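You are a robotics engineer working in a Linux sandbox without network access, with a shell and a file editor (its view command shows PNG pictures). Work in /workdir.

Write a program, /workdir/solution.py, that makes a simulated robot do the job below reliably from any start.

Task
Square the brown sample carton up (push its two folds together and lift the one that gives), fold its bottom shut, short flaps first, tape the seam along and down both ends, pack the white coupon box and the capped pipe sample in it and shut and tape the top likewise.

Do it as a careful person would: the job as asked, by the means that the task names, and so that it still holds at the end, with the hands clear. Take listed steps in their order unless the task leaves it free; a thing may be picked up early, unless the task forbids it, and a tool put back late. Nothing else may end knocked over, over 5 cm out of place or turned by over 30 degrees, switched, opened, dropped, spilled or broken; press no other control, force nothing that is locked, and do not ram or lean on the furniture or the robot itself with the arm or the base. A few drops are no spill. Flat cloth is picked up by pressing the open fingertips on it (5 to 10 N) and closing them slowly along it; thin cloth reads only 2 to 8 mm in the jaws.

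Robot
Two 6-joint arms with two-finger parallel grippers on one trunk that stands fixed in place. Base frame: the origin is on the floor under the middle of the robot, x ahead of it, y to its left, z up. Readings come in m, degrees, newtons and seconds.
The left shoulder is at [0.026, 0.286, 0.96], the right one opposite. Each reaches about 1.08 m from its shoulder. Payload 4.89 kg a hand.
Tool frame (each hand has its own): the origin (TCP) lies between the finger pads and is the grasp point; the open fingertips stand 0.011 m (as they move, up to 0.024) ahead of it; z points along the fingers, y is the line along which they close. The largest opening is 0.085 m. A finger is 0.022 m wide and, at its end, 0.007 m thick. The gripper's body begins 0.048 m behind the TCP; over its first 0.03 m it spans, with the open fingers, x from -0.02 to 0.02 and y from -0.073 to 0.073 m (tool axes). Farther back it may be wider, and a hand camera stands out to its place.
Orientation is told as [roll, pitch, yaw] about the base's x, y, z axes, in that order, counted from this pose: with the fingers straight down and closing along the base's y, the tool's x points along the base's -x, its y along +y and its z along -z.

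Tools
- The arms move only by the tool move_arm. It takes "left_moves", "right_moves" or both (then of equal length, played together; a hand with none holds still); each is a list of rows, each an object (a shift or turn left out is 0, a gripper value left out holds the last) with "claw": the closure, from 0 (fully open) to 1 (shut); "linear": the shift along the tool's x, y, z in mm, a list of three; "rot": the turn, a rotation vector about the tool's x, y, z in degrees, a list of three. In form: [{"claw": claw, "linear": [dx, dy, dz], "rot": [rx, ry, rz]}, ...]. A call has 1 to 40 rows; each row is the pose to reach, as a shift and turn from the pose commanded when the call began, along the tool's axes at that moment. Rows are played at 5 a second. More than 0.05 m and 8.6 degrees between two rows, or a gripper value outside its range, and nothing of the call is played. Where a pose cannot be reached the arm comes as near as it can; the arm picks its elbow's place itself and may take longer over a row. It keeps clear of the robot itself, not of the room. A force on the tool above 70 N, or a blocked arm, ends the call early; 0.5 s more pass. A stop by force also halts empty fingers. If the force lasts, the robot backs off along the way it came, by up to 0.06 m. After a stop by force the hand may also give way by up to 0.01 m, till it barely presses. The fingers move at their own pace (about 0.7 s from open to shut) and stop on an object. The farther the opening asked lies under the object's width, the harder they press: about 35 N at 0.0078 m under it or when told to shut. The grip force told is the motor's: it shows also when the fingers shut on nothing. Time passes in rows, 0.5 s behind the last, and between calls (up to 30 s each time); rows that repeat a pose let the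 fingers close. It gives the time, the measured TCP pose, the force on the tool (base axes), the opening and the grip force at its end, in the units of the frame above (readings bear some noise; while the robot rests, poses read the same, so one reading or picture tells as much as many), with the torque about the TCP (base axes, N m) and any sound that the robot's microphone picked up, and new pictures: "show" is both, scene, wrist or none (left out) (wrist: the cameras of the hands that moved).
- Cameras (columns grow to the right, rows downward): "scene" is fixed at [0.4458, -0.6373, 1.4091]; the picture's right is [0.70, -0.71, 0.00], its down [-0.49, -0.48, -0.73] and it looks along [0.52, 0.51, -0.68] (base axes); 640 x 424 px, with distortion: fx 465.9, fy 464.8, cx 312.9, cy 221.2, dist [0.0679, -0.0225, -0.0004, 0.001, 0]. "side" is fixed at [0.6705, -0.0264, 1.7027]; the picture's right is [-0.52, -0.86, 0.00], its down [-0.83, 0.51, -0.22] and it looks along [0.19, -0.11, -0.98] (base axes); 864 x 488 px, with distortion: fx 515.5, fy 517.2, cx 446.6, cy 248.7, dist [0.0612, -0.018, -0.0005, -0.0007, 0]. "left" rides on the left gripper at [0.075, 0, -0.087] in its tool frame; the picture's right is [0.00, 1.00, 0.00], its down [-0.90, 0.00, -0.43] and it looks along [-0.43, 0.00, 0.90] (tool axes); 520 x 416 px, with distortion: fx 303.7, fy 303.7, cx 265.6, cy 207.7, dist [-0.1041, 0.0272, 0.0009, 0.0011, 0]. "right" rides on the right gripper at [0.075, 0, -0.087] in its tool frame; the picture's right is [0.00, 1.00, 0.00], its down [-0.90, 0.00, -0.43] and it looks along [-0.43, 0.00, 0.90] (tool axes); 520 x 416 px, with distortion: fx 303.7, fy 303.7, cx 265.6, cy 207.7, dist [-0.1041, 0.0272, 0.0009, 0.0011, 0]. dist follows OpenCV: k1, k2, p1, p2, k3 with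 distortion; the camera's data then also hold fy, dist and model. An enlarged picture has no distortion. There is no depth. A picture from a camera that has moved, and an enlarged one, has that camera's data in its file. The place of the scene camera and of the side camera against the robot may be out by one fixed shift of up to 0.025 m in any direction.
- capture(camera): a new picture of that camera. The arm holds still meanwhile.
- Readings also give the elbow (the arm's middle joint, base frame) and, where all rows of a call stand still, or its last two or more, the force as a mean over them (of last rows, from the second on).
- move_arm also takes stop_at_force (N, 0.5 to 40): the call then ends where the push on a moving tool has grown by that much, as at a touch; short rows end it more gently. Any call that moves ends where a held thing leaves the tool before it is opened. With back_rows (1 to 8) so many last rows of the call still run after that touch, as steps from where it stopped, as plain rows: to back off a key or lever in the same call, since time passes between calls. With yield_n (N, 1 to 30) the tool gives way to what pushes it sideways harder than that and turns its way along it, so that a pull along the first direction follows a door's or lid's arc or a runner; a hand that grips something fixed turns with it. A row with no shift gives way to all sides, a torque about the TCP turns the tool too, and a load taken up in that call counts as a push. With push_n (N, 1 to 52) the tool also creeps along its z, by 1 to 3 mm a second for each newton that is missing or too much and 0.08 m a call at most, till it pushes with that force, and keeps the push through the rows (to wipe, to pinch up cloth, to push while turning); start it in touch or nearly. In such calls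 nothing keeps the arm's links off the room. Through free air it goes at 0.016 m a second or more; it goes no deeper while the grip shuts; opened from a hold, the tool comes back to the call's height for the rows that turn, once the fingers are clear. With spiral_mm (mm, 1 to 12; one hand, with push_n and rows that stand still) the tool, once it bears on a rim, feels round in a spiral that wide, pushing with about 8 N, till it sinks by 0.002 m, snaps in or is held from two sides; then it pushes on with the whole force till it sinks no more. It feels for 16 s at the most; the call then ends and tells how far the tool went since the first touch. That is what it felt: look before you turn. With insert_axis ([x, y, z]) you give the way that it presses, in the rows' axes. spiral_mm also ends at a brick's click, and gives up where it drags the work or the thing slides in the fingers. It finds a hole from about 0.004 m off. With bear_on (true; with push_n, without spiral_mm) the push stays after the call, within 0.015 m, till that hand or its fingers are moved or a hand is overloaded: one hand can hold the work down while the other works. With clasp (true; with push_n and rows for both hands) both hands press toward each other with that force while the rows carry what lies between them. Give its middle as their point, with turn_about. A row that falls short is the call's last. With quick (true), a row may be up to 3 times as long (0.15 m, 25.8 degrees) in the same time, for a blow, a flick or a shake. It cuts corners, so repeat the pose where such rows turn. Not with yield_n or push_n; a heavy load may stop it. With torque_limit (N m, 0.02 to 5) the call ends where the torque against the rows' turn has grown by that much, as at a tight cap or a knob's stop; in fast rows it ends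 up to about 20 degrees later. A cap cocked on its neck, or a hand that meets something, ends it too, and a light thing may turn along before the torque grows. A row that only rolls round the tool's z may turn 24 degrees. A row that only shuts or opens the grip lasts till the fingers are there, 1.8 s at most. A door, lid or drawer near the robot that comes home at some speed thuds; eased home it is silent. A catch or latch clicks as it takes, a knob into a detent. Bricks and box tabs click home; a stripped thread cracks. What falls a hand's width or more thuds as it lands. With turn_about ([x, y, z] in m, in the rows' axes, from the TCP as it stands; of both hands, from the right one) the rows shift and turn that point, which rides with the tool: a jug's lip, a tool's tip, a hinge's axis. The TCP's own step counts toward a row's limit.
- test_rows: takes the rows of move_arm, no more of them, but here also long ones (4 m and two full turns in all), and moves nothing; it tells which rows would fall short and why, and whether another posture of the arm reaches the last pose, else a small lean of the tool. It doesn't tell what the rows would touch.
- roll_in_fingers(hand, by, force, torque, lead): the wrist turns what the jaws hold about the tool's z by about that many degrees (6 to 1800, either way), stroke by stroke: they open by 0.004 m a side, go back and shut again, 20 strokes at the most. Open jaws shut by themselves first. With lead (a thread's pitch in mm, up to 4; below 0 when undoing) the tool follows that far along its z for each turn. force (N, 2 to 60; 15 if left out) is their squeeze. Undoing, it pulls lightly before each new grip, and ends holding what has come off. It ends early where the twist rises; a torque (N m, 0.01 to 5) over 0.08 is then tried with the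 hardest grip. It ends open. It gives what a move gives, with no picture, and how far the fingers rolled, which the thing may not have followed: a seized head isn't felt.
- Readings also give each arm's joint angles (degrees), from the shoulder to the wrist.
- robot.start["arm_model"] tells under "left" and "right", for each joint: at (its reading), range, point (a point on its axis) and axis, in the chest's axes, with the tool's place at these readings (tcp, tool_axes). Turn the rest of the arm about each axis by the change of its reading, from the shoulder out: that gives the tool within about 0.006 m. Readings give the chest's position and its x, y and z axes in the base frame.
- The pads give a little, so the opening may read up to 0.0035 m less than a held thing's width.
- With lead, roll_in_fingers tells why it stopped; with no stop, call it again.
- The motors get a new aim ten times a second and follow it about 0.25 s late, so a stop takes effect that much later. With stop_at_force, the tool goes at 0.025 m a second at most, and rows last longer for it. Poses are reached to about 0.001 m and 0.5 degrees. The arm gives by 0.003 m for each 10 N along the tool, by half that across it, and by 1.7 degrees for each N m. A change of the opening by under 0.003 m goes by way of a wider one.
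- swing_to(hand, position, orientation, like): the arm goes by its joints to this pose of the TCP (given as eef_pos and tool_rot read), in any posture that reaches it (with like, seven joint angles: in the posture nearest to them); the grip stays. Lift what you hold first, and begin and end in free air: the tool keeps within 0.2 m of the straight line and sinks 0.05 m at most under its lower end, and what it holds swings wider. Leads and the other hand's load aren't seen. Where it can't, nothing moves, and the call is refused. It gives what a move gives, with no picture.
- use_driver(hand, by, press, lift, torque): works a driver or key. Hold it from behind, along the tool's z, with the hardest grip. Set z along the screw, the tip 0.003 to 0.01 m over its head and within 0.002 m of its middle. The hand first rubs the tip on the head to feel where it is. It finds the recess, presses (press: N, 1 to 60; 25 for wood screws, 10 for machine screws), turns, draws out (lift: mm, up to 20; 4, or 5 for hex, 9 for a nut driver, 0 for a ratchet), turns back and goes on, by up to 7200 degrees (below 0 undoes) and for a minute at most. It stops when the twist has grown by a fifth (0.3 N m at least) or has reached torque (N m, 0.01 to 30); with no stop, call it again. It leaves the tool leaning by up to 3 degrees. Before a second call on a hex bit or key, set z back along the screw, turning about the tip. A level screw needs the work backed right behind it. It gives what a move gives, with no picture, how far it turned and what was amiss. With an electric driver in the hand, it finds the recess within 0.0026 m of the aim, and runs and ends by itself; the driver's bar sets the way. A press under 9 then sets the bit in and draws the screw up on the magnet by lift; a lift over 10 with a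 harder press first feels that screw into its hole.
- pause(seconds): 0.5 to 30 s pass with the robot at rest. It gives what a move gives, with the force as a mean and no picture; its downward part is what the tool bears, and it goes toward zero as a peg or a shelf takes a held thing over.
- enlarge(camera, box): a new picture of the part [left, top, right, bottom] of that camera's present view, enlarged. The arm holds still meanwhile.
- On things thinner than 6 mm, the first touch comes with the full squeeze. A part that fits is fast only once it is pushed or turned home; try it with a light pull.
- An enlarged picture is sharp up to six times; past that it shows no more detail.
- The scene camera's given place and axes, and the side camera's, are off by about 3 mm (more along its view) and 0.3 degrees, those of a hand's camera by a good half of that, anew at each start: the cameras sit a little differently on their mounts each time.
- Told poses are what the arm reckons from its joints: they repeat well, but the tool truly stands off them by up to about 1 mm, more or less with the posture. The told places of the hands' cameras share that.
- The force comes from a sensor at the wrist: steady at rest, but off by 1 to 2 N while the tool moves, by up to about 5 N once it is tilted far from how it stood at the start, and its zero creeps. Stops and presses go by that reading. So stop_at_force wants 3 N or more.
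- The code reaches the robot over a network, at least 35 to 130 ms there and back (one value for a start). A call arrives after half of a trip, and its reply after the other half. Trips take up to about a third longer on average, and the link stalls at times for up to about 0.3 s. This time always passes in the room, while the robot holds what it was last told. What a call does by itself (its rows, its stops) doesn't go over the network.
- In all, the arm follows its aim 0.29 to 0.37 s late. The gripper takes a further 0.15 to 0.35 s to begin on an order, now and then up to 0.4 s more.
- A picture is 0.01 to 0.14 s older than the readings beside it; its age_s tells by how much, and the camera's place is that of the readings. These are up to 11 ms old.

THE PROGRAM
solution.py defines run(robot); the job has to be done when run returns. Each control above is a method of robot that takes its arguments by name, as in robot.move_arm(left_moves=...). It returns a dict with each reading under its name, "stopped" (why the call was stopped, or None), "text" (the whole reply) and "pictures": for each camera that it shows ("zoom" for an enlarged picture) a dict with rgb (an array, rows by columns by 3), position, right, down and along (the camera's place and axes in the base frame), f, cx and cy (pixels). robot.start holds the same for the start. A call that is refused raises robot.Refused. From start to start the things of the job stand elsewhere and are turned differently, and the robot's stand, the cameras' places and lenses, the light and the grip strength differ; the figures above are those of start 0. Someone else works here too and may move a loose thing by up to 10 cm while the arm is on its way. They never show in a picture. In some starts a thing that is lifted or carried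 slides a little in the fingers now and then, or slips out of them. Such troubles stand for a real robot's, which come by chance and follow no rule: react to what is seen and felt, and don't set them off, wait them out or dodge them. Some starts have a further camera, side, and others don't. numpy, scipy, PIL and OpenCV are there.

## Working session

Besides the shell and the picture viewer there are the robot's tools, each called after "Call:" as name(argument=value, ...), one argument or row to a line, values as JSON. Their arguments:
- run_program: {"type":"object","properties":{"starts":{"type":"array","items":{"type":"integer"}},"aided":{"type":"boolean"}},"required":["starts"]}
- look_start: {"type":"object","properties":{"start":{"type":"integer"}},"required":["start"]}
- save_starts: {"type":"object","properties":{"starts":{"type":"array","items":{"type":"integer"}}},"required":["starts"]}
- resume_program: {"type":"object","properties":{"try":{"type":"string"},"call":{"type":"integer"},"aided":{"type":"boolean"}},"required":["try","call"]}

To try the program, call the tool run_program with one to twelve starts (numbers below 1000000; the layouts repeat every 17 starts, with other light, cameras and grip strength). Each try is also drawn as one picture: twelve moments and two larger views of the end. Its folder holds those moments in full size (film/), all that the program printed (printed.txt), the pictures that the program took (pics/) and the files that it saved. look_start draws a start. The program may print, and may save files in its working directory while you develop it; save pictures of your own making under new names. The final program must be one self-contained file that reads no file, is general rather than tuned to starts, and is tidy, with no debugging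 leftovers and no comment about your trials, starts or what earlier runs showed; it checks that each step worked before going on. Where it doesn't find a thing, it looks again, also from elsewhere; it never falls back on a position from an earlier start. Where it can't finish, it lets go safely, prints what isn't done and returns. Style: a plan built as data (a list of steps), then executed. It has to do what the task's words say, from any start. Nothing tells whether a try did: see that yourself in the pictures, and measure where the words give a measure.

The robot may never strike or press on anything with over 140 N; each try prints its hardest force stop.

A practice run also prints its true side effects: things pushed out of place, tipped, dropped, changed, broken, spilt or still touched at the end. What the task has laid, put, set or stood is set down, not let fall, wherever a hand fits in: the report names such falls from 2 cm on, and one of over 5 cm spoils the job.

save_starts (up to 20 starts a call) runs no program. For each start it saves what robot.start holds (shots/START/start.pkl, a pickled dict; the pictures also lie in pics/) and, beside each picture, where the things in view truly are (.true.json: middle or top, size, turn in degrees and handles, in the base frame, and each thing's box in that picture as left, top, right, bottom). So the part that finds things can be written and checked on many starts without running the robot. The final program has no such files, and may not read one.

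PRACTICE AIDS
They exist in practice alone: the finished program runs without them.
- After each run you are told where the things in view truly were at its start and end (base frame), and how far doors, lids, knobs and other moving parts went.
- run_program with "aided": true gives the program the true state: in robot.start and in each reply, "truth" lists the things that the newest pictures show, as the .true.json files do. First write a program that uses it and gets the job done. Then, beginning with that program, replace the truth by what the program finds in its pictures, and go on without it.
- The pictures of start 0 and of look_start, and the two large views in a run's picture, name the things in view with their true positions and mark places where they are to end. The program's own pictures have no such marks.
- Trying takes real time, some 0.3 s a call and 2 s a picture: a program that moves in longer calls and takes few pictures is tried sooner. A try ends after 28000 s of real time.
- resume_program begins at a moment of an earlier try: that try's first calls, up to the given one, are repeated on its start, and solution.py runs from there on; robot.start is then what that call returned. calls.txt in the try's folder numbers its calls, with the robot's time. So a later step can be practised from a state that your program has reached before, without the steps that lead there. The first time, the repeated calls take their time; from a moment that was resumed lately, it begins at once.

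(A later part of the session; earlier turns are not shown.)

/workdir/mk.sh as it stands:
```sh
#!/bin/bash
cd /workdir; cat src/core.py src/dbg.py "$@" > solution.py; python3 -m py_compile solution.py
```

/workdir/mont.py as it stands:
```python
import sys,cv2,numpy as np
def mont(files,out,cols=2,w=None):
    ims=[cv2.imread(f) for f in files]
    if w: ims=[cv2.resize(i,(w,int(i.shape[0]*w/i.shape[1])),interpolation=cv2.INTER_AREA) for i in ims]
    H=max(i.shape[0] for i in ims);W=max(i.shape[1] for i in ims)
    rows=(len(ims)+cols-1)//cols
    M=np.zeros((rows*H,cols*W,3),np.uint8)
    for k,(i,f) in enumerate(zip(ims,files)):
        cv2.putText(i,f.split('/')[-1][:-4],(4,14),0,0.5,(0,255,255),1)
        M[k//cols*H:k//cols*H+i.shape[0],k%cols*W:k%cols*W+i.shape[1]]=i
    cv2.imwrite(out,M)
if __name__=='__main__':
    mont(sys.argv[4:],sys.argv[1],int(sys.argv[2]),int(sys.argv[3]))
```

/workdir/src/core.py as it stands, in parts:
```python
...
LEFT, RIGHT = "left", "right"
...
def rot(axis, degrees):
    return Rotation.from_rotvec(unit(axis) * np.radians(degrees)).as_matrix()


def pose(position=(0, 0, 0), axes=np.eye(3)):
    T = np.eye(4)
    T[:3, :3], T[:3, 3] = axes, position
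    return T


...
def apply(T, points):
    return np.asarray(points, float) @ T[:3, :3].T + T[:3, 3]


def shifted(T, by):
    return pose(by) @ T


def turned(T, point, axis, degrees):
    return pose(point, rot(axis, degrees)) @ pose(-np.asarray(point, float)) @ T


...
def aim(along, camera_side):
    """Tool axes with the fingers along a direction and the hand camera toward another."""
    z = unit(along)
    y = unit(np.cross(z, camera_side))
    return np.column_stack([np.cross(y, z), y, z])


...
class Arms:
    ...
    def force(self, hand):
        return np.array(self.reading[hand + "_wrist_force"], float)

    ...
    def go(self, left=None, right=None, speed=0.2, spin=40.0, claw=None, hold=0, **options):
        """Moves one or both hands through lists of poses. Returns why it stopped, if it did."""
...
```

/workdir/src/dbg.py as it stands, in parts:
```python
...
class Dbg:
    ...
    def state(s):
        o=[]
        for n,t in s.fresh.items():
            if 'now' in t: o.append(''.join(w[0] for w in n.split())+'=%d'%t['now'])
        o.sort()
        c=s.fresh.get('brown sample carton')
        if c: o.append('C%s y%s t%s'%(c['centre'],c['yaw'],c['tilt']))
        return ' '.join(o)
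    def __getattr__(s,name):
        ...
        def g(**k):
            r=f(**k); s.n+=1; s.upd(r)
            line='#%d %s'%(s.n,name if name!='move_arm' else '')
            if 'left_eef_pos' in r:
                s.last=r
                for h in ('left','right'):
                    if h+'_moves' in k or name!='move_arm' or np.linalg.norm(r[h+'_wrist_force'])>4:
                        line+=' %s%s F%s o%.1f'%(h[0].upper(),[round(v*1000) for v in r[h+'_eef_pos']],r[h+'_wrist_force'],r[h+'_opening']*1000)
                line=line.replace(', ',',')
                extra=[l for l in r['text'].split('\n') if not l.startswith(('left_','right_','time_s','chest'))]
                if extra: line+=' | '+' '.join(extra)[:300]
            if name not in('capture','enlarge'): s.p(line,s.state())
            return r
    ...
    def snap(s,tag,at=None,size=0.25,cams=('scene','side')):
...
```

```bash
cd /workdir && cat > last.sh <<'E'
#!/bin/bash
# last.sh cols width pattern
cd /workdir; d=$(ls -d runs/* | tail -1); echo $d; f=$(find $d -name log.txt); [ -z "$Q" ] && cat $f; python3 mont.py v/a.png ${1:-3} ${2:-500} $(ls $(dirname $f)/s[0-9]*${3}*.png)
E
chmod +x last.sh; ./last.sh; ls runs/003_start4
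```

```text
runs/003_start4
#1  R[866,-131,790] F[-0.2,0.0,0.9] o85.2 | right joints allow a turn about the tool's z of: [170.0, -170.0] bbf=0 btf=0 bw=178 fbf=0 ftf=0 lbf=0 ltf=0 lw=2 rbf=0 C[0.857, -0.057, 0.742] y-83.0 t0
#2  R[866,-132,764] F[-0.5,-0.1,1.0] o85.2 | right joints allow a turn about the tool's z of: [170.0, -170.0] stopped in row 9 (right hand): the force on the tool changed by as much as was asked; the commanded pose now lies on the row's line, as far along as the tool got bbf=0 btf=0 bw=178 fbf=0 ftf=0 lbf=0 ltf=0 lw=2 rbf=0 C[0.857, -0.057, 0.742] y-83.0 t0
time_s: 5.8
left_eef_pos: [0.522, 0.2984, 1.0413]
left_tool_rot: [0.0, 0.0, 0.0]
left_wrist_force: [0.5, 0.4, -0.6]
left_moment: [-0.04, 0.08, -0.03]
left_opening: 0.0852
left_gripper_force: 0.0
left_joint angles: [-1.5, -2.7, 0.0, 107.7, 105.0, 90.0, -1.5]
left_elbow: [0.0401, 0.4121, 1.3851]
right_eef_pos: [0.8662, -0.1316, 0.7635]
right_tool_rot: [-0.1, -0.1, 6.8]
right_wrist_force: [-0.5, -0.1, 1.0]
right_moment: [0.0, -0.05, 0.0]
right_opening: 0.0852
right_gripper_force: 0.0
right_joint angles: [10.7, 63.6, 0.0, 47.9, 111.6, 90.1, 4.0]
right_elbow: [0.4329, -0.3421, 1.1489]
right joints allow a turn about the tool's z of: [170.0, -170.0]
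chest position: [0.0, 0.0001, 0.96]
chest axes: [[1.0, 0.0, 0.0], [0.0, 1.0, 0.0], [0.0, 0.0, 1.0]]
stopped in row 9 (right hand): the force on the tool changed by as much as was asked; the commanded pose now lies on the row's line, as far along as the tool got
#3  R[866,-132,763] F[-1.2,-0.4,3.7] o85.2 | right joints allow a turn about the tool's z of: [170.0, -170.0] bbf=0 btf=0 bw=178 fbf=0 ftf=0 lbf=0 ltf=0 lw=2 rbf=0 C[0.857, -0.057, 0.742] y-83.0 t0
#4  R[741,-75,763] F[2.5,-1.6,4.6] o85.2 | right joints allow a turn about the tool's z of: [150.0, -190.0] bbf=0 btf=0 bw=178 fbf=0 ftf=0 lbf=0 ltf=0 lw=2 rbf=0 C[0.769, -0.014, 0.742] y-97.0 t0
#5  R[740,-76,842] F[-0.6,0.3,-0.7] o85.2 | right joints allow a turn about the tool's z of: [150.0, -190.0] bbf=0 btf=0 bw=178 fbf=0 ftf=0 lbf=0 ltf=0 lw=2 rbf=0 C[0.769, -0.014, 0.742] y-97.0 t0
  snap drag #7 bbf=0 btf=0 bw=178 fbf=0 ftf=0 lbf=0 ltf=0 lw=2 rbf=0 C[0.769, -0.014, 0.742] y-97.0 t0
#8  L[785,120,790] F[0.3,-0.7,0.6] o51.2 R[735,-297,790] F[-0.4,-0.5,0.6] o0.0 | left joints allow a turn about the tool's z of: [90.0, -260.0] right joints allow a turn about the tool's z of: [260.0, -90.0] bbf=0 btf=0 bw=178 fbf=0 ftf=0 lbf=0 ltf=0 lw=2 rbf=0 C[0.769, -0.014, 0.742] y-97.0 t0
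#9  R[734,-297,764] F[-0.4,-0.5,1.0] o0.0 | right joints allow a turn about the tool's z of: [260.0, -90.0] stopped in row 15 (right hand): the force on the tool changed by as much as was asked; the commanded pose now lies on the row's line, as far along as the tool got bbf=0 btf=0 bw=178 fbf=0 ftf=0 lbf=0 ltf=0 lw=2 rbf=0 C[0.769, -0.014, 0.742] y-97.0 t0
#10  R[734,-297,790] F[0.5,-0.7,-0.7] o50.8 | right joints allow a turn about the tool's z of: [260.0, -90.0] bbf=0 btf=0 bw=178 fbf=0 ftf=0 lbf=0 ltf=0 lw=2 rbf=0 C[0.769, -0.014, 0.742] y-97.0 t0
#11  R[735,-297,761] F[-0.3,-0.1,1.4] o50.8 | right joints allow a turn about the tool's z of: [260.0, -90.0] stopped in row 17 (right hand): the force on the tool changed by as much as was asked; the commanded pose now lies on the row's line, as far along as the tool got bbf=0 btf=0 bw=178 fbf=0 ftf=0 lbf=0 ltf=0 lw=2 rbf=0 C[0.769, -0.014, 0.742] y-97.0 t0
#12  L[786,120,761] F[0.6,-0.4,1.5] o51.2 | left joints allow a turn about the tool's z of: [90.0, -260.0] stopped in row 17 (left hand): the force on the tool changed by as much as was asked; the commanded pose now lies on the row's line, as far along as the tool got bbf=0 btf=0 bw=178 fbf=0 ftf=0 lbf=0 ltf=0 lw=2 rbf=0 C[0.769, -0.014, 0.742] y-97.0 t0
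#13  L[784,108,763] F[0.6,-0.5,-0.2] o51.2 R[735,-297,763] F[-1.0,-0.5,0.2] o50.8 | left joints allow a turn about the tool's z of: [90.0, -250.0] right joints allow a turn about the tool's z of: [260.0, -90.0] bbf=0 btf=0 bw=178 fbf=0 ftf=0 lbf=0 ltf=0 lw=2 rbf=0 C[0.769, -0.014, 0.742] y-97.0 t0
#14  R[736,-279,763] F[0.3,-0.7,0.2] o50.8 | right joints allow a turn about the tool's z of: [250.0, -90.0] stopped in row 12 (right hand): the force on the tool changed by as much as was asked; the commanded pose now lies on the row's line, as far along as the tool got bbf=0 btf=0 bw=178 fbf=0 ftf=0 lbf=0 ltf=0 lw=2 rbf=0 C[0.769, -0.01, 0.742] y-97.0 t0
  snap touch #16 bbf=0 btf=0 bw=178 fbf=0 ftf=0 lbf=0 ltf=0 lw=2 rbf=0 C[0.769, -0.01, 0.742] y-97.0 t0
#17  L[784,111,763] F[0.2,4.4,-0.2] o51.2 R[737,-278,778] F[-0.6,-4.8,-0.7] o50.8 | right joints allow a turn about the tool's z of: [250.0, -90.0] bbf=0 btf=0 bw=178 fbf=0 ftf=0 lbf=0 ltf=0 lw=2 rbf=0 C[0.769, -0.009, 0.746] y-97.0 t2
  snap a8 #18 bbf=0 btf=0 bw=178 fbf=0 ftf=0 lbf=0 ltf=0 lw=2 rbf=0 C[0.769, -0.009, 0.746] y-97.0 t2
#19  L[784,113,763] F[1.8,9.3,0.2] o51.2 R[738,-273,809] F[-0.6,-11.3,1.5] o50.8 | right joints allow a turn about the tool's z of: [250.0, -90.0] bbf=0 btf=0 bw=178 fbf=0 ftf=0 lbf=0 ltf=0 lw=2 rbf=0 C[0.769, -0.006, 0.755] y-97.0 t7
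  snap a20 #20 bbf=0 btf=0 bw=178 fbf=0 ftf=0 lbf=0 ltf=0 lw=2 rbf=0 C[0.769, -0.006, 0.755] y-97.0 t7
#21  L[786,120,763] F[3.2,28.8,-0.5] o51.2 R[742,-255,858] F[-4.2,-33.3,7.9] o50.8 | right joints allow a turn about the tool's z of: [250.0, -90.0] bbf=0 btf=0 bw=178 fbf=0 ftf=0 lbf=0 ltf=0 lw=2 rbf=0 C[0.771, 0.004, 0.77] y-97.0 t15
  snap a40 #22 bbf=0 btf=0 bw=178 fbf=0 ftf=0 lbf=0 ltf=0 lw=2 rbf=0 C[0.771, 0.004, 0.77] y-97.0 t15
#23  R[747,-231,897] F[-0.7,-4.0,0.7] o54.8 | right joints allow a turn about the tool's z of: [250.0, -90.0] stops so far: 1, the hardest at 74 N stopped in row 6 (right hand): the force on the tool passed its limit at 74 N (the readings are from after the stop); the commanded pose is now the measured one bbf=0 btf=0 bw=178 fbf=0 ftf=0 lbf=0 ltf=0 lw=2 rbf=0 C[0.775, 0.019, 0.781] y-96.0 t21
  snap a60 #24 bbf=0 btf=0 bw=178 fbf=0 ftf=0 lbf=0 ltf=0 lw=2 rbf=0 C[0.775, 0.019, 0.782] y-97.0 t21
#25  R[748,-310,896] F[0.1,-0.4,-0.2] o52.0 | right joints allow a turn about the tool's z of: [260.0, -90.0] stops so far: 1, the hardest at 74 N bbf=0 btf=0 bw=178 fbf=0 ftf=0 lbf=0 ltf=0 lw=2 rbf=0 C[0.775, 0.009, 0.742] y-96.0 t0
  snap rel #27 bbf=0 btf=0 bw=178 fbf=0 ftf=0 lbf=0 ltf=0 lw=2 rbf=0 C[0.775, 0.009, 0.742] y-96.0 t0
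#28 pause L[789,131,762] F[0.0,-0.5,-0.2] o51.2 R[748,-310,896] F[-0.2,0.1,-0.2] o52.0 | stops so far: 1, the hardest at 74 N bbf=0 btf=0 bw=178 fbf=0 ftf=0 lbf=0 ltf=0 lw=2 rbf=0 C[0.775, 0.009, 0.742] y-96.0 t0
  snap rel #30 bbf=0 btf=0 bw=178 fbf=0 ftf=0 lbf=0 ltf=0 lw=2 rbf=0 rtf=0 rw=2 C[0.775, 0.009, 0.742] y-96.0 t0
calls.txt
film
film.png
log.txt
pics
printed.txt
s006_drag_scene.png
s007_drag_side.png
s015_touch_scene.png
s016_touch_side.png
s018_a8_scene.png
s020_a20_scene.png
s022_a40_scene.png
s024_a60_scene.png
s026_rel_scene.png
s027_rel_side.png
s029_rel_scene.png
s030_rel_right.png
solution.py
```

View /workdir/v/a.png

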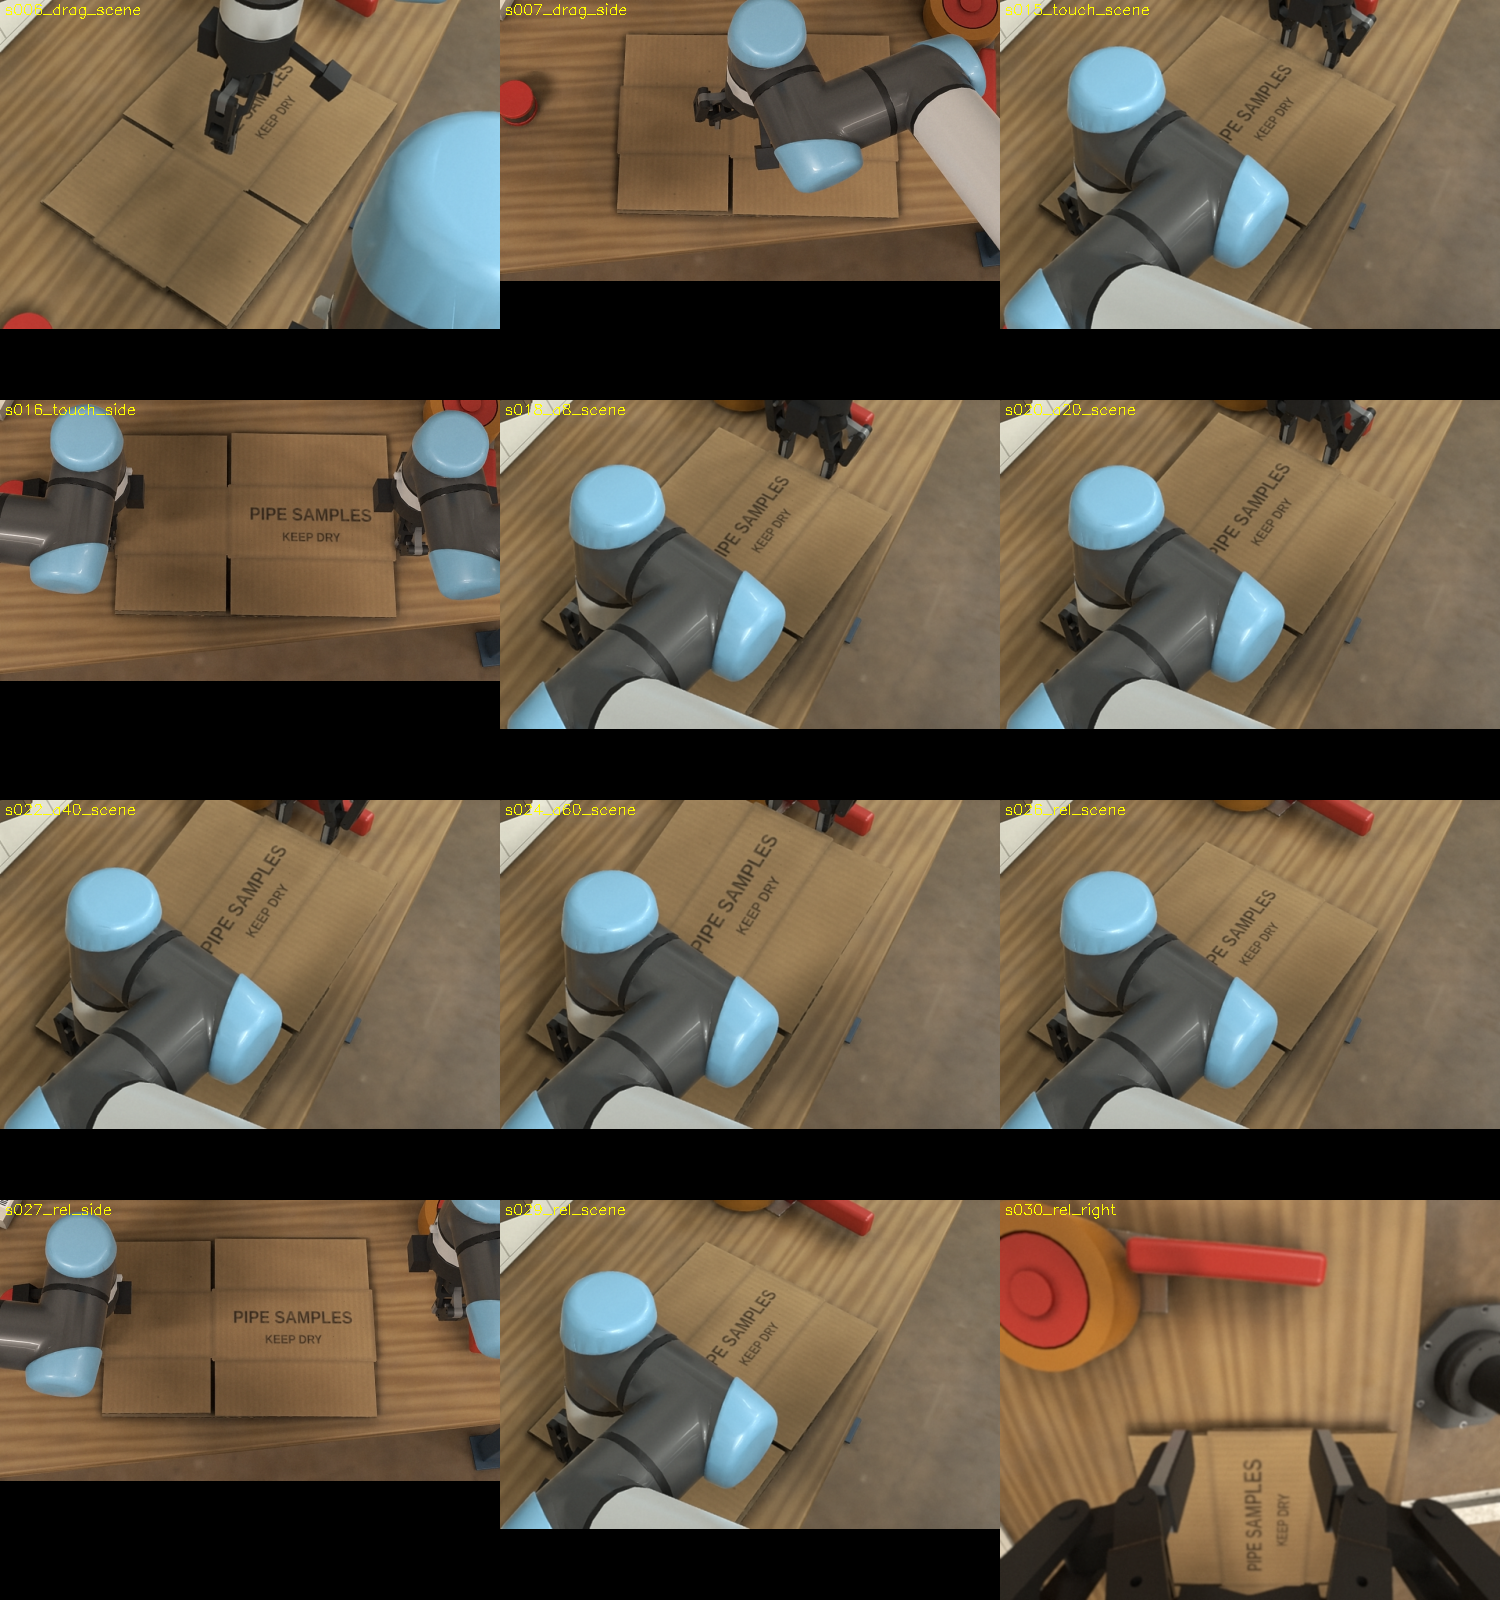

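```bash
cd /workdir && python3 - <<'E'
s=open('src/dbg.py').read()
s=s.replace("('left_','right_','time_s','chest')","('left_','right_','time_s','chest','left joints allow','right joints allow','stops so far')")
s=s.replace("""line+=' | '+' '.join(extra)[:300]""","""line+=' | '+' '.join(extra).replace('the force on the tool changed by as much as was asked; the commanded pose now lies on the row\\'s line, as far along as the tool got','touch')[:300]""")
s=s.replace("""            if 'now' in t: o.append(''.join(w[0] for w in n.split())+'=%d'%t['now'])
        o.sort()""","""            if 'flap' in n and abs(t['now'])>=1: o.append(''.join(w[0] for w in n.split()[:2])+'=%d'%round(t['now']))
        o.sort()
        w=[t['now'] if 'back' not in n else 180-t['now'] for n,t in s.fresh.items() if 'wall' in n]
        if w: o.insert(0,'W=%.1f'%w[0])""")
s=s.replace("""'C%s y%s t%s'%(c['centre'],c['yaw'],c['tilt'])""","""'C[%d,%d,%d] y%d t%d'%(*[round(v*1000) for v in c['centre']],c['yaw'],c['tilt'])""")
open('src/dbg.py','w').write(s)
E
cat > exp/e2.py <<'E'
def run(robot):
    R=Dbg(robot); A=Arms(R)
    R.capture(camera='side')
    u=rot(Z,-7)@Y
    for i in range(12):
        A.go(right=shifted(A.told[RIGHT],u*0.0012),left=shifted(A.told[LEFT],-u*0.0012),hold=1)
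        if abs(A.force(RIGHT)[1])>38: break
    for i in range(10):
        A.go(right=shifted(A.told[RIGHT],Z*0.002),hold=1)
    R.snap('x',[0.74,-0.07,0.78],cams=('scene','right','left'))
E
./mk.sh exp/e2.py
```

```text
(no output)
```

Call:
resume_program(
  try="003_start4",
  call=14,
  aided=true,
)

```text
start 4: the program ran to its end; ended at 61 s after 27 calls; force stops 0; side effects: sample carton is still touched; sample carton right is still touched; sample carton back is still touched; sample carton left is still touched; picture: runs/004_start4/film.png
truly, at the start (base frame, m): brown sample carton middle [0.857, -0.057, 0.742], turned -83.0 degrees; white coupon box middle [0.998, 0.248, 0.756], turned -28.0 degrees; brown sample carton inside top [0.813, -0.062, 0.818], turned -83.0 degrees; capped pipe sample middle [0.815, 0.23, 0.762], turned -21.0 degrees; brown sample carton front bottom flap middle [0.769, -0.067, 0.742], turned to 0.0 degrees (shut 90.0, open 0.0); brown sample carton left bottom flap middle [0.768, -0.032, 0.748], turned to 0.0 degrees (shut 90.0, open 0.0); brown sample carton back bottom flap middle [0.787, -0.216, 0.751], turned to 0.0 degrees (shut 90.0, open 0.0); brown sample carton right bottom flap middle [0.795, -0.25, 0.744], turned to -0.0 degrees (shut 90.0, open 0.0); brown sample carton left wall middle [0.853, -0.022, 0.748], turned to 2.0 degrees (shut 90.0, open 0.0); brown sample carton back wall middle [0.875, -0.205, 0.751], turned to 178.0 degrees (shut 90.0, open 0.0)
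truly, at the end (base frame, m): brown sample carton middle [0.77, -0.011, 0.742], turned -97.0 degrees; white coupon box middle [0.998, 0.248, 0.756], turned -28.0 degrees; brown sample carton inside top [0.726, -0.006, 0.818], turned -97.0 degrees; capped pipe sample middle [0.815, 0.23, 0.762], turned -21.0 degrees; brown sample carton left wall middle [0.774, 0.025, 0.759], turned to 10.2 degrees (shut 90.0, open 0.0); brown sample carton right wall middle [0.747, -0.194, 0.755], turned to 10.2 degrees (shut 90.0, open 0.0); brown sample carton left top flap middle [0.859, 0.015, 0.759], turned to 0.0 degrees (shut 90.0, open 0.0); brown sample carton left bottom flap middle [0.69, 0.036, 0.759], turned to 0.0 degrees (shut 90.0, open 0.0); brown sample carton back wall middle [0.752, -0.158, 0.772], turned to 169.8 degrees (shut 90.0, open 0.0); brown sample carton right top flap middle [0.831, -0.204, 0.755], turned to -0.0 degrees (shut 90.0, open 0.0); brown sample carton right bottom flap middle [0.663, -0.183, 0.755], turned to -0.0 degrees (shut 90.0, open 0.0); brown sample carton back top flap middle [0.84, -0.169, 0.772], turned to 0.0 degrees (shut 90.0, open 0.0); brown sample carton front top flap middle [0.858, -0.022, 0.742], turned to 0.0 degrees (shut 90.0, open 0.0); brown sample carton back bottom flap middle [0.664, -0.147, 0.772], turned to 0.0 degrees (shut 90.0, open 0.0); brown sample carton front bottom flap middle [0.682, 0.0, 0.742], turned to 0.1 degrees (shut 90.0, open 0.0); red tape gun middle [0.844, -0.395, 0.769], turned -12.0 degrees
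truly, parts that move: brown sample carton front bottom flap turns from 90 (shut) to 0 (open) degrees: 0 at the start, 0 to 0.1 on the way, 0.1 at the end; brown sample carton left bottom flap turns from 90 (shut) to 0 (open) degrees: 0 at the start, 0 to 0 on the way, 0 at the end; brown sample carton back bottom flap turns from 90 (shut) to 0 (open) degrees: 0 at the start, 0 to 0 on the way, 0 at the end; brown sample carton right bottom flap turns from 90 (shut) to 0 (open) degrees: -0 at the start, -0 to -0 on the way, -0 at the end; brown sample carton left wall turns from 90 (shut) to 0 (open) degrees: 2 at the start, 2 to 10.2 on the way, 10.2 at the end; brown sample carton back wall turns from 90 (shut) to 0 (open) degrees: 178 at the start, 169.8 to 178 on the way, 169.8 at the end; brown sample carton back top flap turns from 90 (shut) to 0 (open) degrees: 0 at the start, 0 to 0 on the way, 0 at the end; brown sample carton front top flap turns from 90 (shut) to 0 (open) degrees: 0 at the start, 0 to 0 on the way, 0 at the end
```

```bash
cd /workdir && ./last.sh
```

```text
runs/004_start4
#2  L[784,109,763] F[0.2,3.3,0.3] o51.2 R[737,-280,763] F[0.1,-4.0,0.5] o50.8 W=2.0 C[769,-11,742] y-97 t0
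#3  L[784,109,763] F[-0.5,5.8,0.5] o51.6 R[737,-280,763] F[-0.2,-5.9,0.1] o50.8 W=2.0 C[769,-11,742] y-97 t0
#4  L[785,109,763] F[0.5,9.1,0.3] o51.6 R[737,-280,763] F[-1.3,-9.3,0.6] o50.8 W=2.0 C[769,-11,742] y-97 t0
#5  L[784,109,763] F[1.3,10.1,0.7] o51.6 R[737,-280,763] F[-0.4,-11.6,1.0] o50.8 W=2.0 C[769,-11,742] y-97 t0
#6  L[784,109,763] F[1.1,15.6,0.1] o51.6 R[737,-279,763] F[-1.8,-15.5,0.5] o50.8 W=2.0 C[769,-10,742] y-97 t0
#7  L[784,109,763] F[2.0,16.8,0.0] o51.6 R[737,-279,763] F[-2.1,-18.6,0.5] o50.8 W=2.0 C[769,-10,742] y-97 t0
#8  L[785,109,763] F[1.2,19.6,0.1] o51.6 R[737,-279,763] F[-2.4,-21.0,0.7] o50.8 W=2.0 C[770,-10,742] y-97 t0
#9  L[785,109,763] F[2.5,22.6,0.5] o51.6 R[738,-279,763] F[-3.1,-23.4,0.0] o50.8 W=2.0 C[770,-10,742] y-97 t0
#10  L[785,109,763] F[2.5,25.4,0.6] o51.6 R[738,-279,763] F[-2.9,-26.8,0.6] o50.8 W=2.0 C[770,-10,742] y-97 t0
#11  L[785,109,763] F[3.2,28.7,0.6] o51.6 R[738,-279,763] F[-3.1,-30.8,1.0] o50.8 W=2.0 C[770,-10,742] y-97 t0
#12  L[785,109,763] F[3.2,31.8,0.6] o51.6 R[738,-279,763] F[-2.8,-33.9,1.1] o50.8 W=2.0 C[770,-10,742] y-97 t0
#13  L[785,109,763] F[4.3,34.9,0.8] o51.6 R[738,-279,763] F[-4.0,-35.4,1.2] o50.8 W=2.0 C[770,-10,742] y-97 t0
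#14  L[785,109,763] F[4.0,35.4,0.8] o51.6 R[738,-279,765] F[-3.3,-36.7,0.0] o50.8 W=2.6 C[770,-10,742] y-97 t0
#15  L[785,109,763] F[3.9,35.1,0.8] o51.6 R[738,-279,766] F[-3.7,-35.5,0.5] o50.8 W=3.3 C[770,-10,742] y-97 t0
#16  L[785,109,763] F[3.7,34.9,0.7] o51.6 R[738,-278,769] F[-2.9,-36.6,1.3] o50.8 W=4.1 C[770,-10,742] y-97 t0
#17  L[785,109,763] F[4.3,35.1,1.2] o51.6 R[738,-279,771] F[-4.6,-35.5,1.1] o50.8 W=5.0 C[770,-10,742] y-97 t0
#18  L[785,109,763] F[4.3,35.1,1.1] o51.6 R[738,-278,774] F[-4.6,-35.0,1.0] o50.8 W=6.0 C[770,-10,742] y-97 t0
#19  L[785,109,763] F[4.7,34.8,0.6] o51.6 R[738,-278,776] F[-4.8,-34.5,2.6] o50.8 W=6.8 C[770,-11,742] y-97 t0
#20  L[785,108,763] F[4.4,34.5,0.8] o51.6 R[738,-278,778] F[-3.6,-32.4,2.4] o50.8 W=7.6 C[770,-11,742] y-97 t0
#21  L[785,108,763] F[3.4,33.9,0.5] o51.6 R[738,-278,780] F[-3.4,-32.7,2.2] o50.8 W=8.4 C[770,-11,742] y-97 t0
#22  L[785,108,763] F[3.4,33.6,0.5] o51.6 R[738,-278,782] F[-2.9,-33.7,2.8] o50.8 W=9.3 C[770,-11,742] y-97 t0
#23  L[785,108,763] F[3.5,33.8,0.5] o51.6 R[738,-277,784] F[-3.6,-33.1,3.6] o50.8 W=10.2 C[770,-11,742] y-97 t0
  snap x #27 W=10.2 C[770,-11,742] y-97 t0
```

```bash
cd /workdir && cat > exp/e3.py <<'E'
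def run(robot):
    R=Dbg(robot); A=Arms(R)
    R.capture(camera='side')
    u=rot(Z,-7)@Y; ax=rot(Z,-7)@X
    A.told[LEFT]=pose([0.784,0.108,0.763]-u*0.0144,rot(Z,-7)@aim([0,0,-1],[0,1,0]))
    A.told[RIGHT]=pose([0.7365,-0.279,0.783]+u*0.0144,rot(Z,-7)@aim([0,0,-1],[0,-1,0]))
    A.go(left=shifted(A.told[LEFT],u*0.0135),right=shifted(A.told[RIGHT],-u*0.006),speed=0.02)
    T0=shifted(A.told[RIGHT],-u*0.006)
    def arc(a): return shifted(T0,u*0.15*(np.cos(np.radians(10))-np.cos(np.radians(a)))+Z*0.15*(np.sin(np.radians(a))-np.sin(np.radians(10))))
    def sweep(a0,a1): A.go(right=[arc(a) for a in np.linspace(a0,a1,7)[1:]],speed=0.06,hold=2)
    sweep(10,30); sweep(30,60)
    L=A.told[LEFT]
    A.go(left=shifted(turned(L,apply(L,[-0.011,0,0.021]),ax,-30),Z*0.010+u*0.005),speed=0.05,spin=20)
    sweep(60,30)
    sweep(30,60); sweep(60,90)
    R.snap('x',[0.74,-0.07,0.78])
    sweep(90,50)
    R.pause(seconds=10)
    sweep(50,90)
    R.pause(seconds=10)
    sweep(90,50)
    sweep(50,105)
    sweep(105,60)
    R.snap('x',[0.74,-0.07,0.78])
E
./mk.sh exp/e3.py; tail -5 runs/004_start4/calls.txt
```

```text
37 60.4 s move_arm
38 60.5 s capture
39 60.7 s enlarge
40 60.8 s capture
41 61.0 s capture
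```

Call:
resume_program(
  try="004_start4",
  call=37,
  aided=true,
)

```text
start 4: the program ran to its end; ended at 122 s after 21 calls; force stops 0; side effects: sample carton right is still touched; sample carton left is still touched; picture: runs/005_start4/film.png
truly, at the start (base frame, m): brown sample carton middle [0.857, -0.057, 0.742], turned -83.0 degrees; white coupon box middle [0.998, 0.248, 0.756], turned -28.0 degrees; brown sample carton inside top [0.813, -0.062, 0.818], turned -83.0 degrees; capped pipe sample middle [0.815, 0.23, 0.762], turned -21.0 degrees; brown sample carton front bottom flap middle [0.769, -0.067, 0.742], turned to 0.0 degrees (shut 90.0, open 0.0); brown sample carton left bottom flap middle [0.768, -0.032, 0.748], turned to 0.0 degrees (shut 90.0, open 0.0); brown sample carton back bottom flap middle [0.787, -0.216, 0.751], turned to 0.0 degrees (shut 90.0, open 0.0); brown sample carton right bottom flap middle [0.795, -0.25, 0.744], turned to -0.0 degrees (shut 90.0, open 0.0); brown sample carton left wall middle [0.853, -0.022, 0.748], turned to 2.0 degrees (shut 90.0, open 0.0); brown sample carton back wall middle [0.875, -0.205, 0.751], turned to 178.0 degrees (shut 90.0, open 0.0)
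truly, at the end (base frame, m): brown sample carton middle [0.77, -0.004, 0.742], turned -97.0 degrees; white coupon box middle [0.998, 0.248, 0.756], turned -28.0 degrees; capped pipe sample middle [0.815, 0.23, 0.762], turned -21.0 degrees; brown sample carton left wall middle [0.778, 0.066, 0.808], turned to 57.2 degrees (shut 90.0, open 0.0); brown sample carton right wall middle [0.752, -0.155, 0.806], turned to 57.2 degrees (shut 90.0, open 0.0); brown sample carton left top flap middle [0.863, 0.056, 0.808], turned to 0.0 degrees (shut 90.0, open 0.0); brown sample carton left bottom flap middle [0.694, 0.076, 0.808], turned to 0.0 degrees (shut 90.0, open 0.0); brown sample carton back wall middle [0.761, -0.085, 0.872], turned to 122.8 degrees (shut 90.0, open 0.0); brown sample carton right bottom flap middle [0.668, -0.145, 0.806], turned to -0.0 degrees (shut 90.0, open 0.0); brown sample carton right top flap middle [0.837, -0.165, 0.806], turned to -0.0 degrees (shut 90.0, open 0.0); brown sample carton back bottom flap middle [0.672, -0.074, 0.872], turned to 0.0 degrees (shut 90.0, open 0.0); brown sample carton back top flap middle [0.849, -0.095, 0.872], turned to 0.0 degrees (shut 90.0, open 0.0); brown sample carton front top flap middle [0.858, -0.015, 0.742], turned to 0.1 degrees (shut 90.0, open 0.0); brown sample carton front bottom flap middle [0.682, 0.006, 0.742], turned to 0.1 degrees (shut 90.0, open 0.0); red tape gun middle [0.844, -0.395, 0.769], turned -12.0 degrees; leaflet middle [1.176, -0.108, 0.873], turned -92.0 degrees
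truly, parts that move: brown sample carton front bottom flap turns from 90 (shut) to 0 (open) degrees: 0 at the start, 0 to 0.1 on the way, 0.1 at the end; brown sample carton left bottom flap turns from 90 (shut) to 0 (open) degrees: 0 at the start, 0 to 0 on the way, 0 at the end; brown sample carton back bottom flap turns from 90 (shut) to 0 (open) degrees: 0 at the start, 0 to 0 on the way, 0 at the end; brown sample carton right bottom flap turns from 90 (shut) to 0 (open) degrees: -0 at the start, -0 to -0 on the way, -0 at the end; brown sample carton left wall turns from 90 (shut) to 0 (open) degrees: 2 at the start, 2 to 111.1 on the way, 57.2 at the end; brown sample carton back wall turns from 90 (shut) to 0 (open) degrees: 178 at the start, 68.9 to 178 on the way, 122.8 at the end; brown sample carton right wall turns from 90 (shut) to 0 (open) degrees: 2 at the start, 2 to 111.1 on the way, 57.2 at the end; brown sample carton right top flap turns from 90 (shut) to 0 (open) degrees: -0 at the start, -0 to -0 on the way, -0 at the end
```

```bash
cd /workdir && ./last.sh 2 600
```

```text
runs/005_start4
#2  L[785,112,763] F[1.4,8.7,-0.3] o51.6 R[738,-275,783] F[-0.8,-9.4,-0.2] o50.8 W=9.6 C[769,-8,742] y-97 t0
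#3  L[784,111,763] F[1.4,6.0,-0.4] o51.2 R[739,-262,833] F[-0.5,-6.0,1.1] o50.8 W=29.2 C[769,-10,742] y-97 t0
#4  R[746,-207,888] F[-0.6,-4.1,2.6] o50.8 W=61.6 C[768,-13,742] y-97 t0
#5  L[786,123,765] F[-0.1,0.3,-1.5] o51.2 W=61.4 C[769,-6,748] y-97 t2
#6  R[739,-259,832] F[-0.4,-0.5,0.2] o50.8 W=28.9 C[770,-6,746] y-97 t2
#7  R[746,-207,890] F[-1.4,-5.6,4.4] o50.8 W=59.2 C[770,-5,746] y-97 t2
#8  R[755,-131,913] F[-0.9,-2.6,12.3] o51.6 W=91.1 C[770,-6,747] y-97 t3
  snap x #12 W=91.1 C[770,-6,747] y-97 t3
#13  R[743,-228,874] F[0.2,-4.2,3.9] o50.8 W=49.4 C[770,-6,746] y-97 t2
#14 pause L[786,123,765] F[0.1,2.1,-1.2] o51.2 R[743,-227,874] F[-0.2,-3.7,4.0] o50.8 W=49.3 C[769,-6,746] y-97 t2
#15  R[755,-131,914] F[-2.1,-2.8,12.9] o51.2 W=91.2 C[770,-6,747] y-97 t3
#16 pause L[786,123,765] F[0.6,0.7,-1.1] o51.2 R[755,-131,914] F[-1.4,-2.2,12.7] o51.6 W=91.8 C[770,-7,747] y-97 t3
#17  R[743,-227,874] F[0.8,-3.4,3.8] o50.8 W=49.6 C[770,-6,746] y-97 t2
#18  L[786,126,766] F[1.9,7.6,-1.6] o51.2 R[759,-94,908] F[-0.9,-6.9,9.9] o51.2 W=111.1 C[768,-17,750] y-97 t4
#19  R[746,-206,890] F[-1.2,-4.4,6.7] o50.8 W=57.2 C[770,-4,742] y-97 t0
  snap x #21 W=57.2 C[770,-4,742] y-97 t0
```

View /workdir/v/a.png

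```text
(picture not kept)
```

```bash
cd /workdir && cat > exp/e4.py <<'E'
def run(robot):
    R=Dbg(robot); A=Arms(R)
    R.capture(camera='side')
    u=rot(Z,-7)@Y; ax=rot(Z,-7)@X
    T=A.told[RIGHT]
    A.go(right=[shifted(T,Z*0.01),shifted(T,Z*0.02-u*0.05)],speed=0.03,hold=2)
    A.go(left=[shifted(A.told[LEFT],u*0.004)],speed=0.03,hold=2)
    R.pause(seconds=5)
    R.pause(seconds=20)
    T=shifted(T,-u*0.01-Z*0.02)
    def arc(a): return shifted(T,-u*0.15*(np.cos(np.radians(a)))+Z*0.15*(np.sin(np.radians(a))-1))
    def sweep(a0,a1): A.go(right=[arc(a) for a in np.linspace(a0,a1,7)[1:]],speed=0.06,hold=2)
    A.go(right=[shifted(arc(45),Z*0.08),arc(45)])
    sweep(45,70);sweep(70,90);sweep(90,100)
    sweep(100,60)
    sweep(60,110)
    sweep(110,60)
    sweep(60,120)
    R.snap('x',[0.74,-0.07,0.78],cams=['side'])
    sweep(120,60)
    R.pause(seconds=20)
    R.snap('x',[0.74,-0.07,0.78],cams=['side'])
E
./mk.sh exp/e4.py
```

```text
(no output)
```

Call:
resume_program(
  try="005_start4",
  call=45,
  aided=true,
)

```text
start 4: the program ran to its end; ended at 163 s after 18 calls; force stops 0; side effects: none; picture: runs/006_start4/film.png
truly, at the start (base frame, m): brown sample carton middle [0.857, -0.057, 0.742], turned -83.0 degrees; white coupon box middle [0.998, 0.248, 0.756], turned -28.0 degrees; brown sample carton inside top [0.813, -0.062, 0.818], turned -83.0 degrees; capped pipe sample middle [0.815, 0.23, 0.762], turned -21.0 degrees; brown sample carton front bottom flap middle [0.769, -0.067, 0.742], turned to 0.0 degrees (shut 90.0, open 0.0); brown sample carton left bottom flap middle [0.768, -0.032, 0.748], turned to 0.0 degrees (shut 90.0, open 0.0); brown sample carton back bottom flap middle [0.787, -0.216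, 0.751], turned to 0.0 degrees (shut 90.0, open 0.0); brown sample carton right bottom flap middle [0.795, -0.25, 0.744], turned to -0.0 degrees (shut 90.0, open 0.0); brown sample carton left wall middle [0.853, -0.022, 0.748], turned to 2.0 degrees (shut 90.0, open 0.0); brown sample carton back wall middle [0.875, -0.205, 0.751], turned to 178.0 degrees (shut 90.0, open 0.0)
truly, at the end (base frame, m): brown sample carton middle [0.769, -0.006, 0.742], turned -97.0 degrees; white coupon box middle [0.998, 0.248, 0.756], turned -28.0 degrees; brown sample carton inside top [0.725, 0.0, 0.818], turned -97.0 degrees; capped pipe sample middle [0.815, 0.23, 0.762], turned -21.0 degrees; brown sample carton left wall middle [0.775, 0.04, 0.783], turned to 30.1 degrees (shut 90.0, open 0.0); brown sample carton back wall middle [0.754, -0.134, 0.821], turned to 149.9 degrees (shut 90.0, open 0.0); brown sample carton right wall middle [0.748, -0.18, 0.78], turned to 30.1 degrees (shut 90.0, open 0.0); brown sample carton left top flap middle [0.859, 0.03, 0.783], turned to 0.0 degrees (shut 90.0, open 0.0); brown sample carton left bottom flap middle [0.69, 0.05, 0.783], turned to 0.0 degrees (shut 90.0, open 0.0); brown sample carton right bottom flap middle [0.664, -0.17, 0.78], turned to -0.0 degrees (shut 90.0, open 0.0); brown sample carton right top flap middle [0.833, -0.19, 0.78], turned to -0.0 degrees (shut 90.0, open 0.0); brown sample carton back bottom flap middle [0.665, -0.124, 0.821], turned to 0.0 degrees (shut 90.0, open 0.0); brown sample carton back top flap middle [0.842, -0.145, 0.821], turned to 0.0 degrees (shut 90.0, open 0.0); brown sample carton front top flap middle [0.857, -0.016, 0.742], turned to 0.1 degrees (shut 90.0, open 0.0); brown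 sample carton front bottom flap middle [0.681, 0.005, 0.742], turned to 0.0 degrees (shut 90.0, open 0.0); red tape gun middle [0.844, -0.395, 0.769], turned -12.0 degrees
truly, parts that move: brown sample carton front bottom flap turns from 90 (shut) to 0 (open) degrees: 0 at the start, 0 to 0.1 on the way, 0 at the end; brown sample carton left bottom flap turns from 90 (shut) to 0 (open) degrees: 0 at the start, 0 to 0 on the way, 0 at the end; brown sample carton back bottom flap turns from 90 (shut) to 0 (open) degrees: 0 at the start, 0 to 0 on the way, 0 at the end; brown sample carton right bottom flap turns from 90 (shut) to 0 (open) degrees: -0 at the start, -0 to -0 on the way, -0 at the end; brown sample carton left wall turns from 90 (shut) to 0 (open) degrees: 2 at the start, 2 to 91.1 on the way, 30.1 at the end; brown sample carton back wall turns from 90 (shut) to 0 (open) degrees: 178 at the start, 88.9 to 178 on the way, 149.9 at the end; brown sample carton right wall turns from 90 (shut) to 0 (open) degrees: 10.2 at the start, 9.6 to 91.1 on the way, 30.1 at the end; brown sample carton left top flap turns from 90 (shut) to 0 (open) degrees: 0 at the start, 0 to 0 on the way, 0 at the end
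```

```bash
cd /workdir && ./last.sh 2 600
```

```text
runs/006_start4
#2  R[749,-181,927] F[-0.8,-1.1,-0.3] o50.8 W=65.6 C[769,-8,758] y-97 t3
#3  L[786,126,764] F[-0.7,-0.6,-1.4] o51.2 W=63.6 C[770,-4,758] y-97 t4
#4 pause L[786,126,764] F[-0.6,-0.8,-1.4] o51.2 R[749,-180,927] F[0.0,-0.6,0.2] o50.8 W=63.6 C[770,-4,758] y-97 t4
#5 pause L[786,126,764] F[0.5,-1.0,-0.8] o51.2 R[749,-180,927] F[-0.5,-0.8,0.5] o50.8 W=63.6 C[770,-4,758] y-97 t4
#6  R[740,-246,844] F[-0.3,0.2,0.4] o50.8 W=30.1 C[769,-6,742] y-97 t0
#7  R[747,-192,878] F[0.1,-0.5,0.4] o50.8 W=30.1 C[769,-6,742] y-97 t0
#8  R[753,-141,887] F[0.4,-1.1,0.3] o50.8 W=30.1 C[769,-6,742] y-97 t0
#9  R[756,-115,885] F[-0.3,-0.7,0.5] o50.8 W=30.1 C[769,-6,742] y-97 t0
#10  R[744,-215,867] F[0.0,-0.1,-0.3] o50.8 W=30.1 C[769,-6,742] y-97 t0
#11  R[759,-90,878] F[-0.4,-0.8,0.0] o50.8 W=30.1 C[769,-6,742] y-97 t0
#12  R[743,-215,867] F[-0.1,0.7,0.1] o50.8 W=30.1 C[769,-6,742] y-97 t0
#13  R[762,-67,866] F[-0.5,-0.2,0.2] o50.8 W=30.1 C[769,-6,742] y-97 t0
  snap x #15 W=30.1 C[769,-6,742] y-97 t0
#16  R[744,-215,867] F[-0.2,0.4,0.2] o50.8 W=30.1 C[769,-6,742] y-97 t0
#17 pause L[786,126,765] F[-0.4,-1.0,-0.5] o51.2 R[744,-215,867] F[-0.5,0.3,-0.4] o50.8 W=30.1 C[769,-6,742] y-97 t0
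  snap x #18 W=30.1 C[769,-6,742] y-97 t0
```

```bash
cd /workdir && cat > exp/e4.py <<'E'
def run(robot):
    R=Dbg(robot); A=Arms(R)
    R.capture(camera='side')
    L=A.told[LEFT]
    A.go(left=[shifted(L,[0,0.02,0.0]),shifted(L,[0,0.05,0.1])],speed=0.05)
    c=R.truth['brown sample carton']; yaw=c['yaw']+90
    C=pose(c['centre'],rot(Z,yaw)); C[2,3]=0.74
    # left: leaning 50 deg outward, fingers shut, camera to the robot
    d=rot(X,-50)@-Z
    RL=aim(d,[-1,0,0])
    def tip(p,Rm,l=0.024): return C@pose(np.array(p)-Rm[:,2]*l,Rm)
    A.go(left=[tip([0,0.14,0.1],RL),tip([0,0.13,0.01],RL),tip([0,0.118,0.01],RL)],claw={LEFT:1},speed=0.1)
    RR=aim([0,0,-1],[0,-1,0])
    def arc(a):
        Rm=rot(X,max(0,130-a)*0.3)@RR
        return tip(np.array([0,-0.109,0.0035])+rot(X,-a)@np.array([0,-0.125,-0.0035])-0.011*-Rm[:,0],Rm,0.021)
    def sweep(a0,a1): A.go(right=[arc(a) for a in np.linspace(a0,a1,7)[1:]],speed=0.06,hold=2)
    A.go(right=[shifted(arc(50),[0,-0.05,0.1]),shifted(arc(50),[0,-0.05,0]),arc(50)])
    sweep(50,70);sweep(70,90);sweep(90,100)
    sweep(100,60)
    sweep(60,110)
    sweep(110,60)
    sweep(60,120)
    R.snap('x',[0.74,-0.07,0.78],cams=['side'])
    sweep(120,60)
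    R.pause(seconds=20)
    R.snap('x',[0.74,-0.07,0.78],cams=['side'])
E
./mk.sh exp/e4.py
```

```text
(no output)
```

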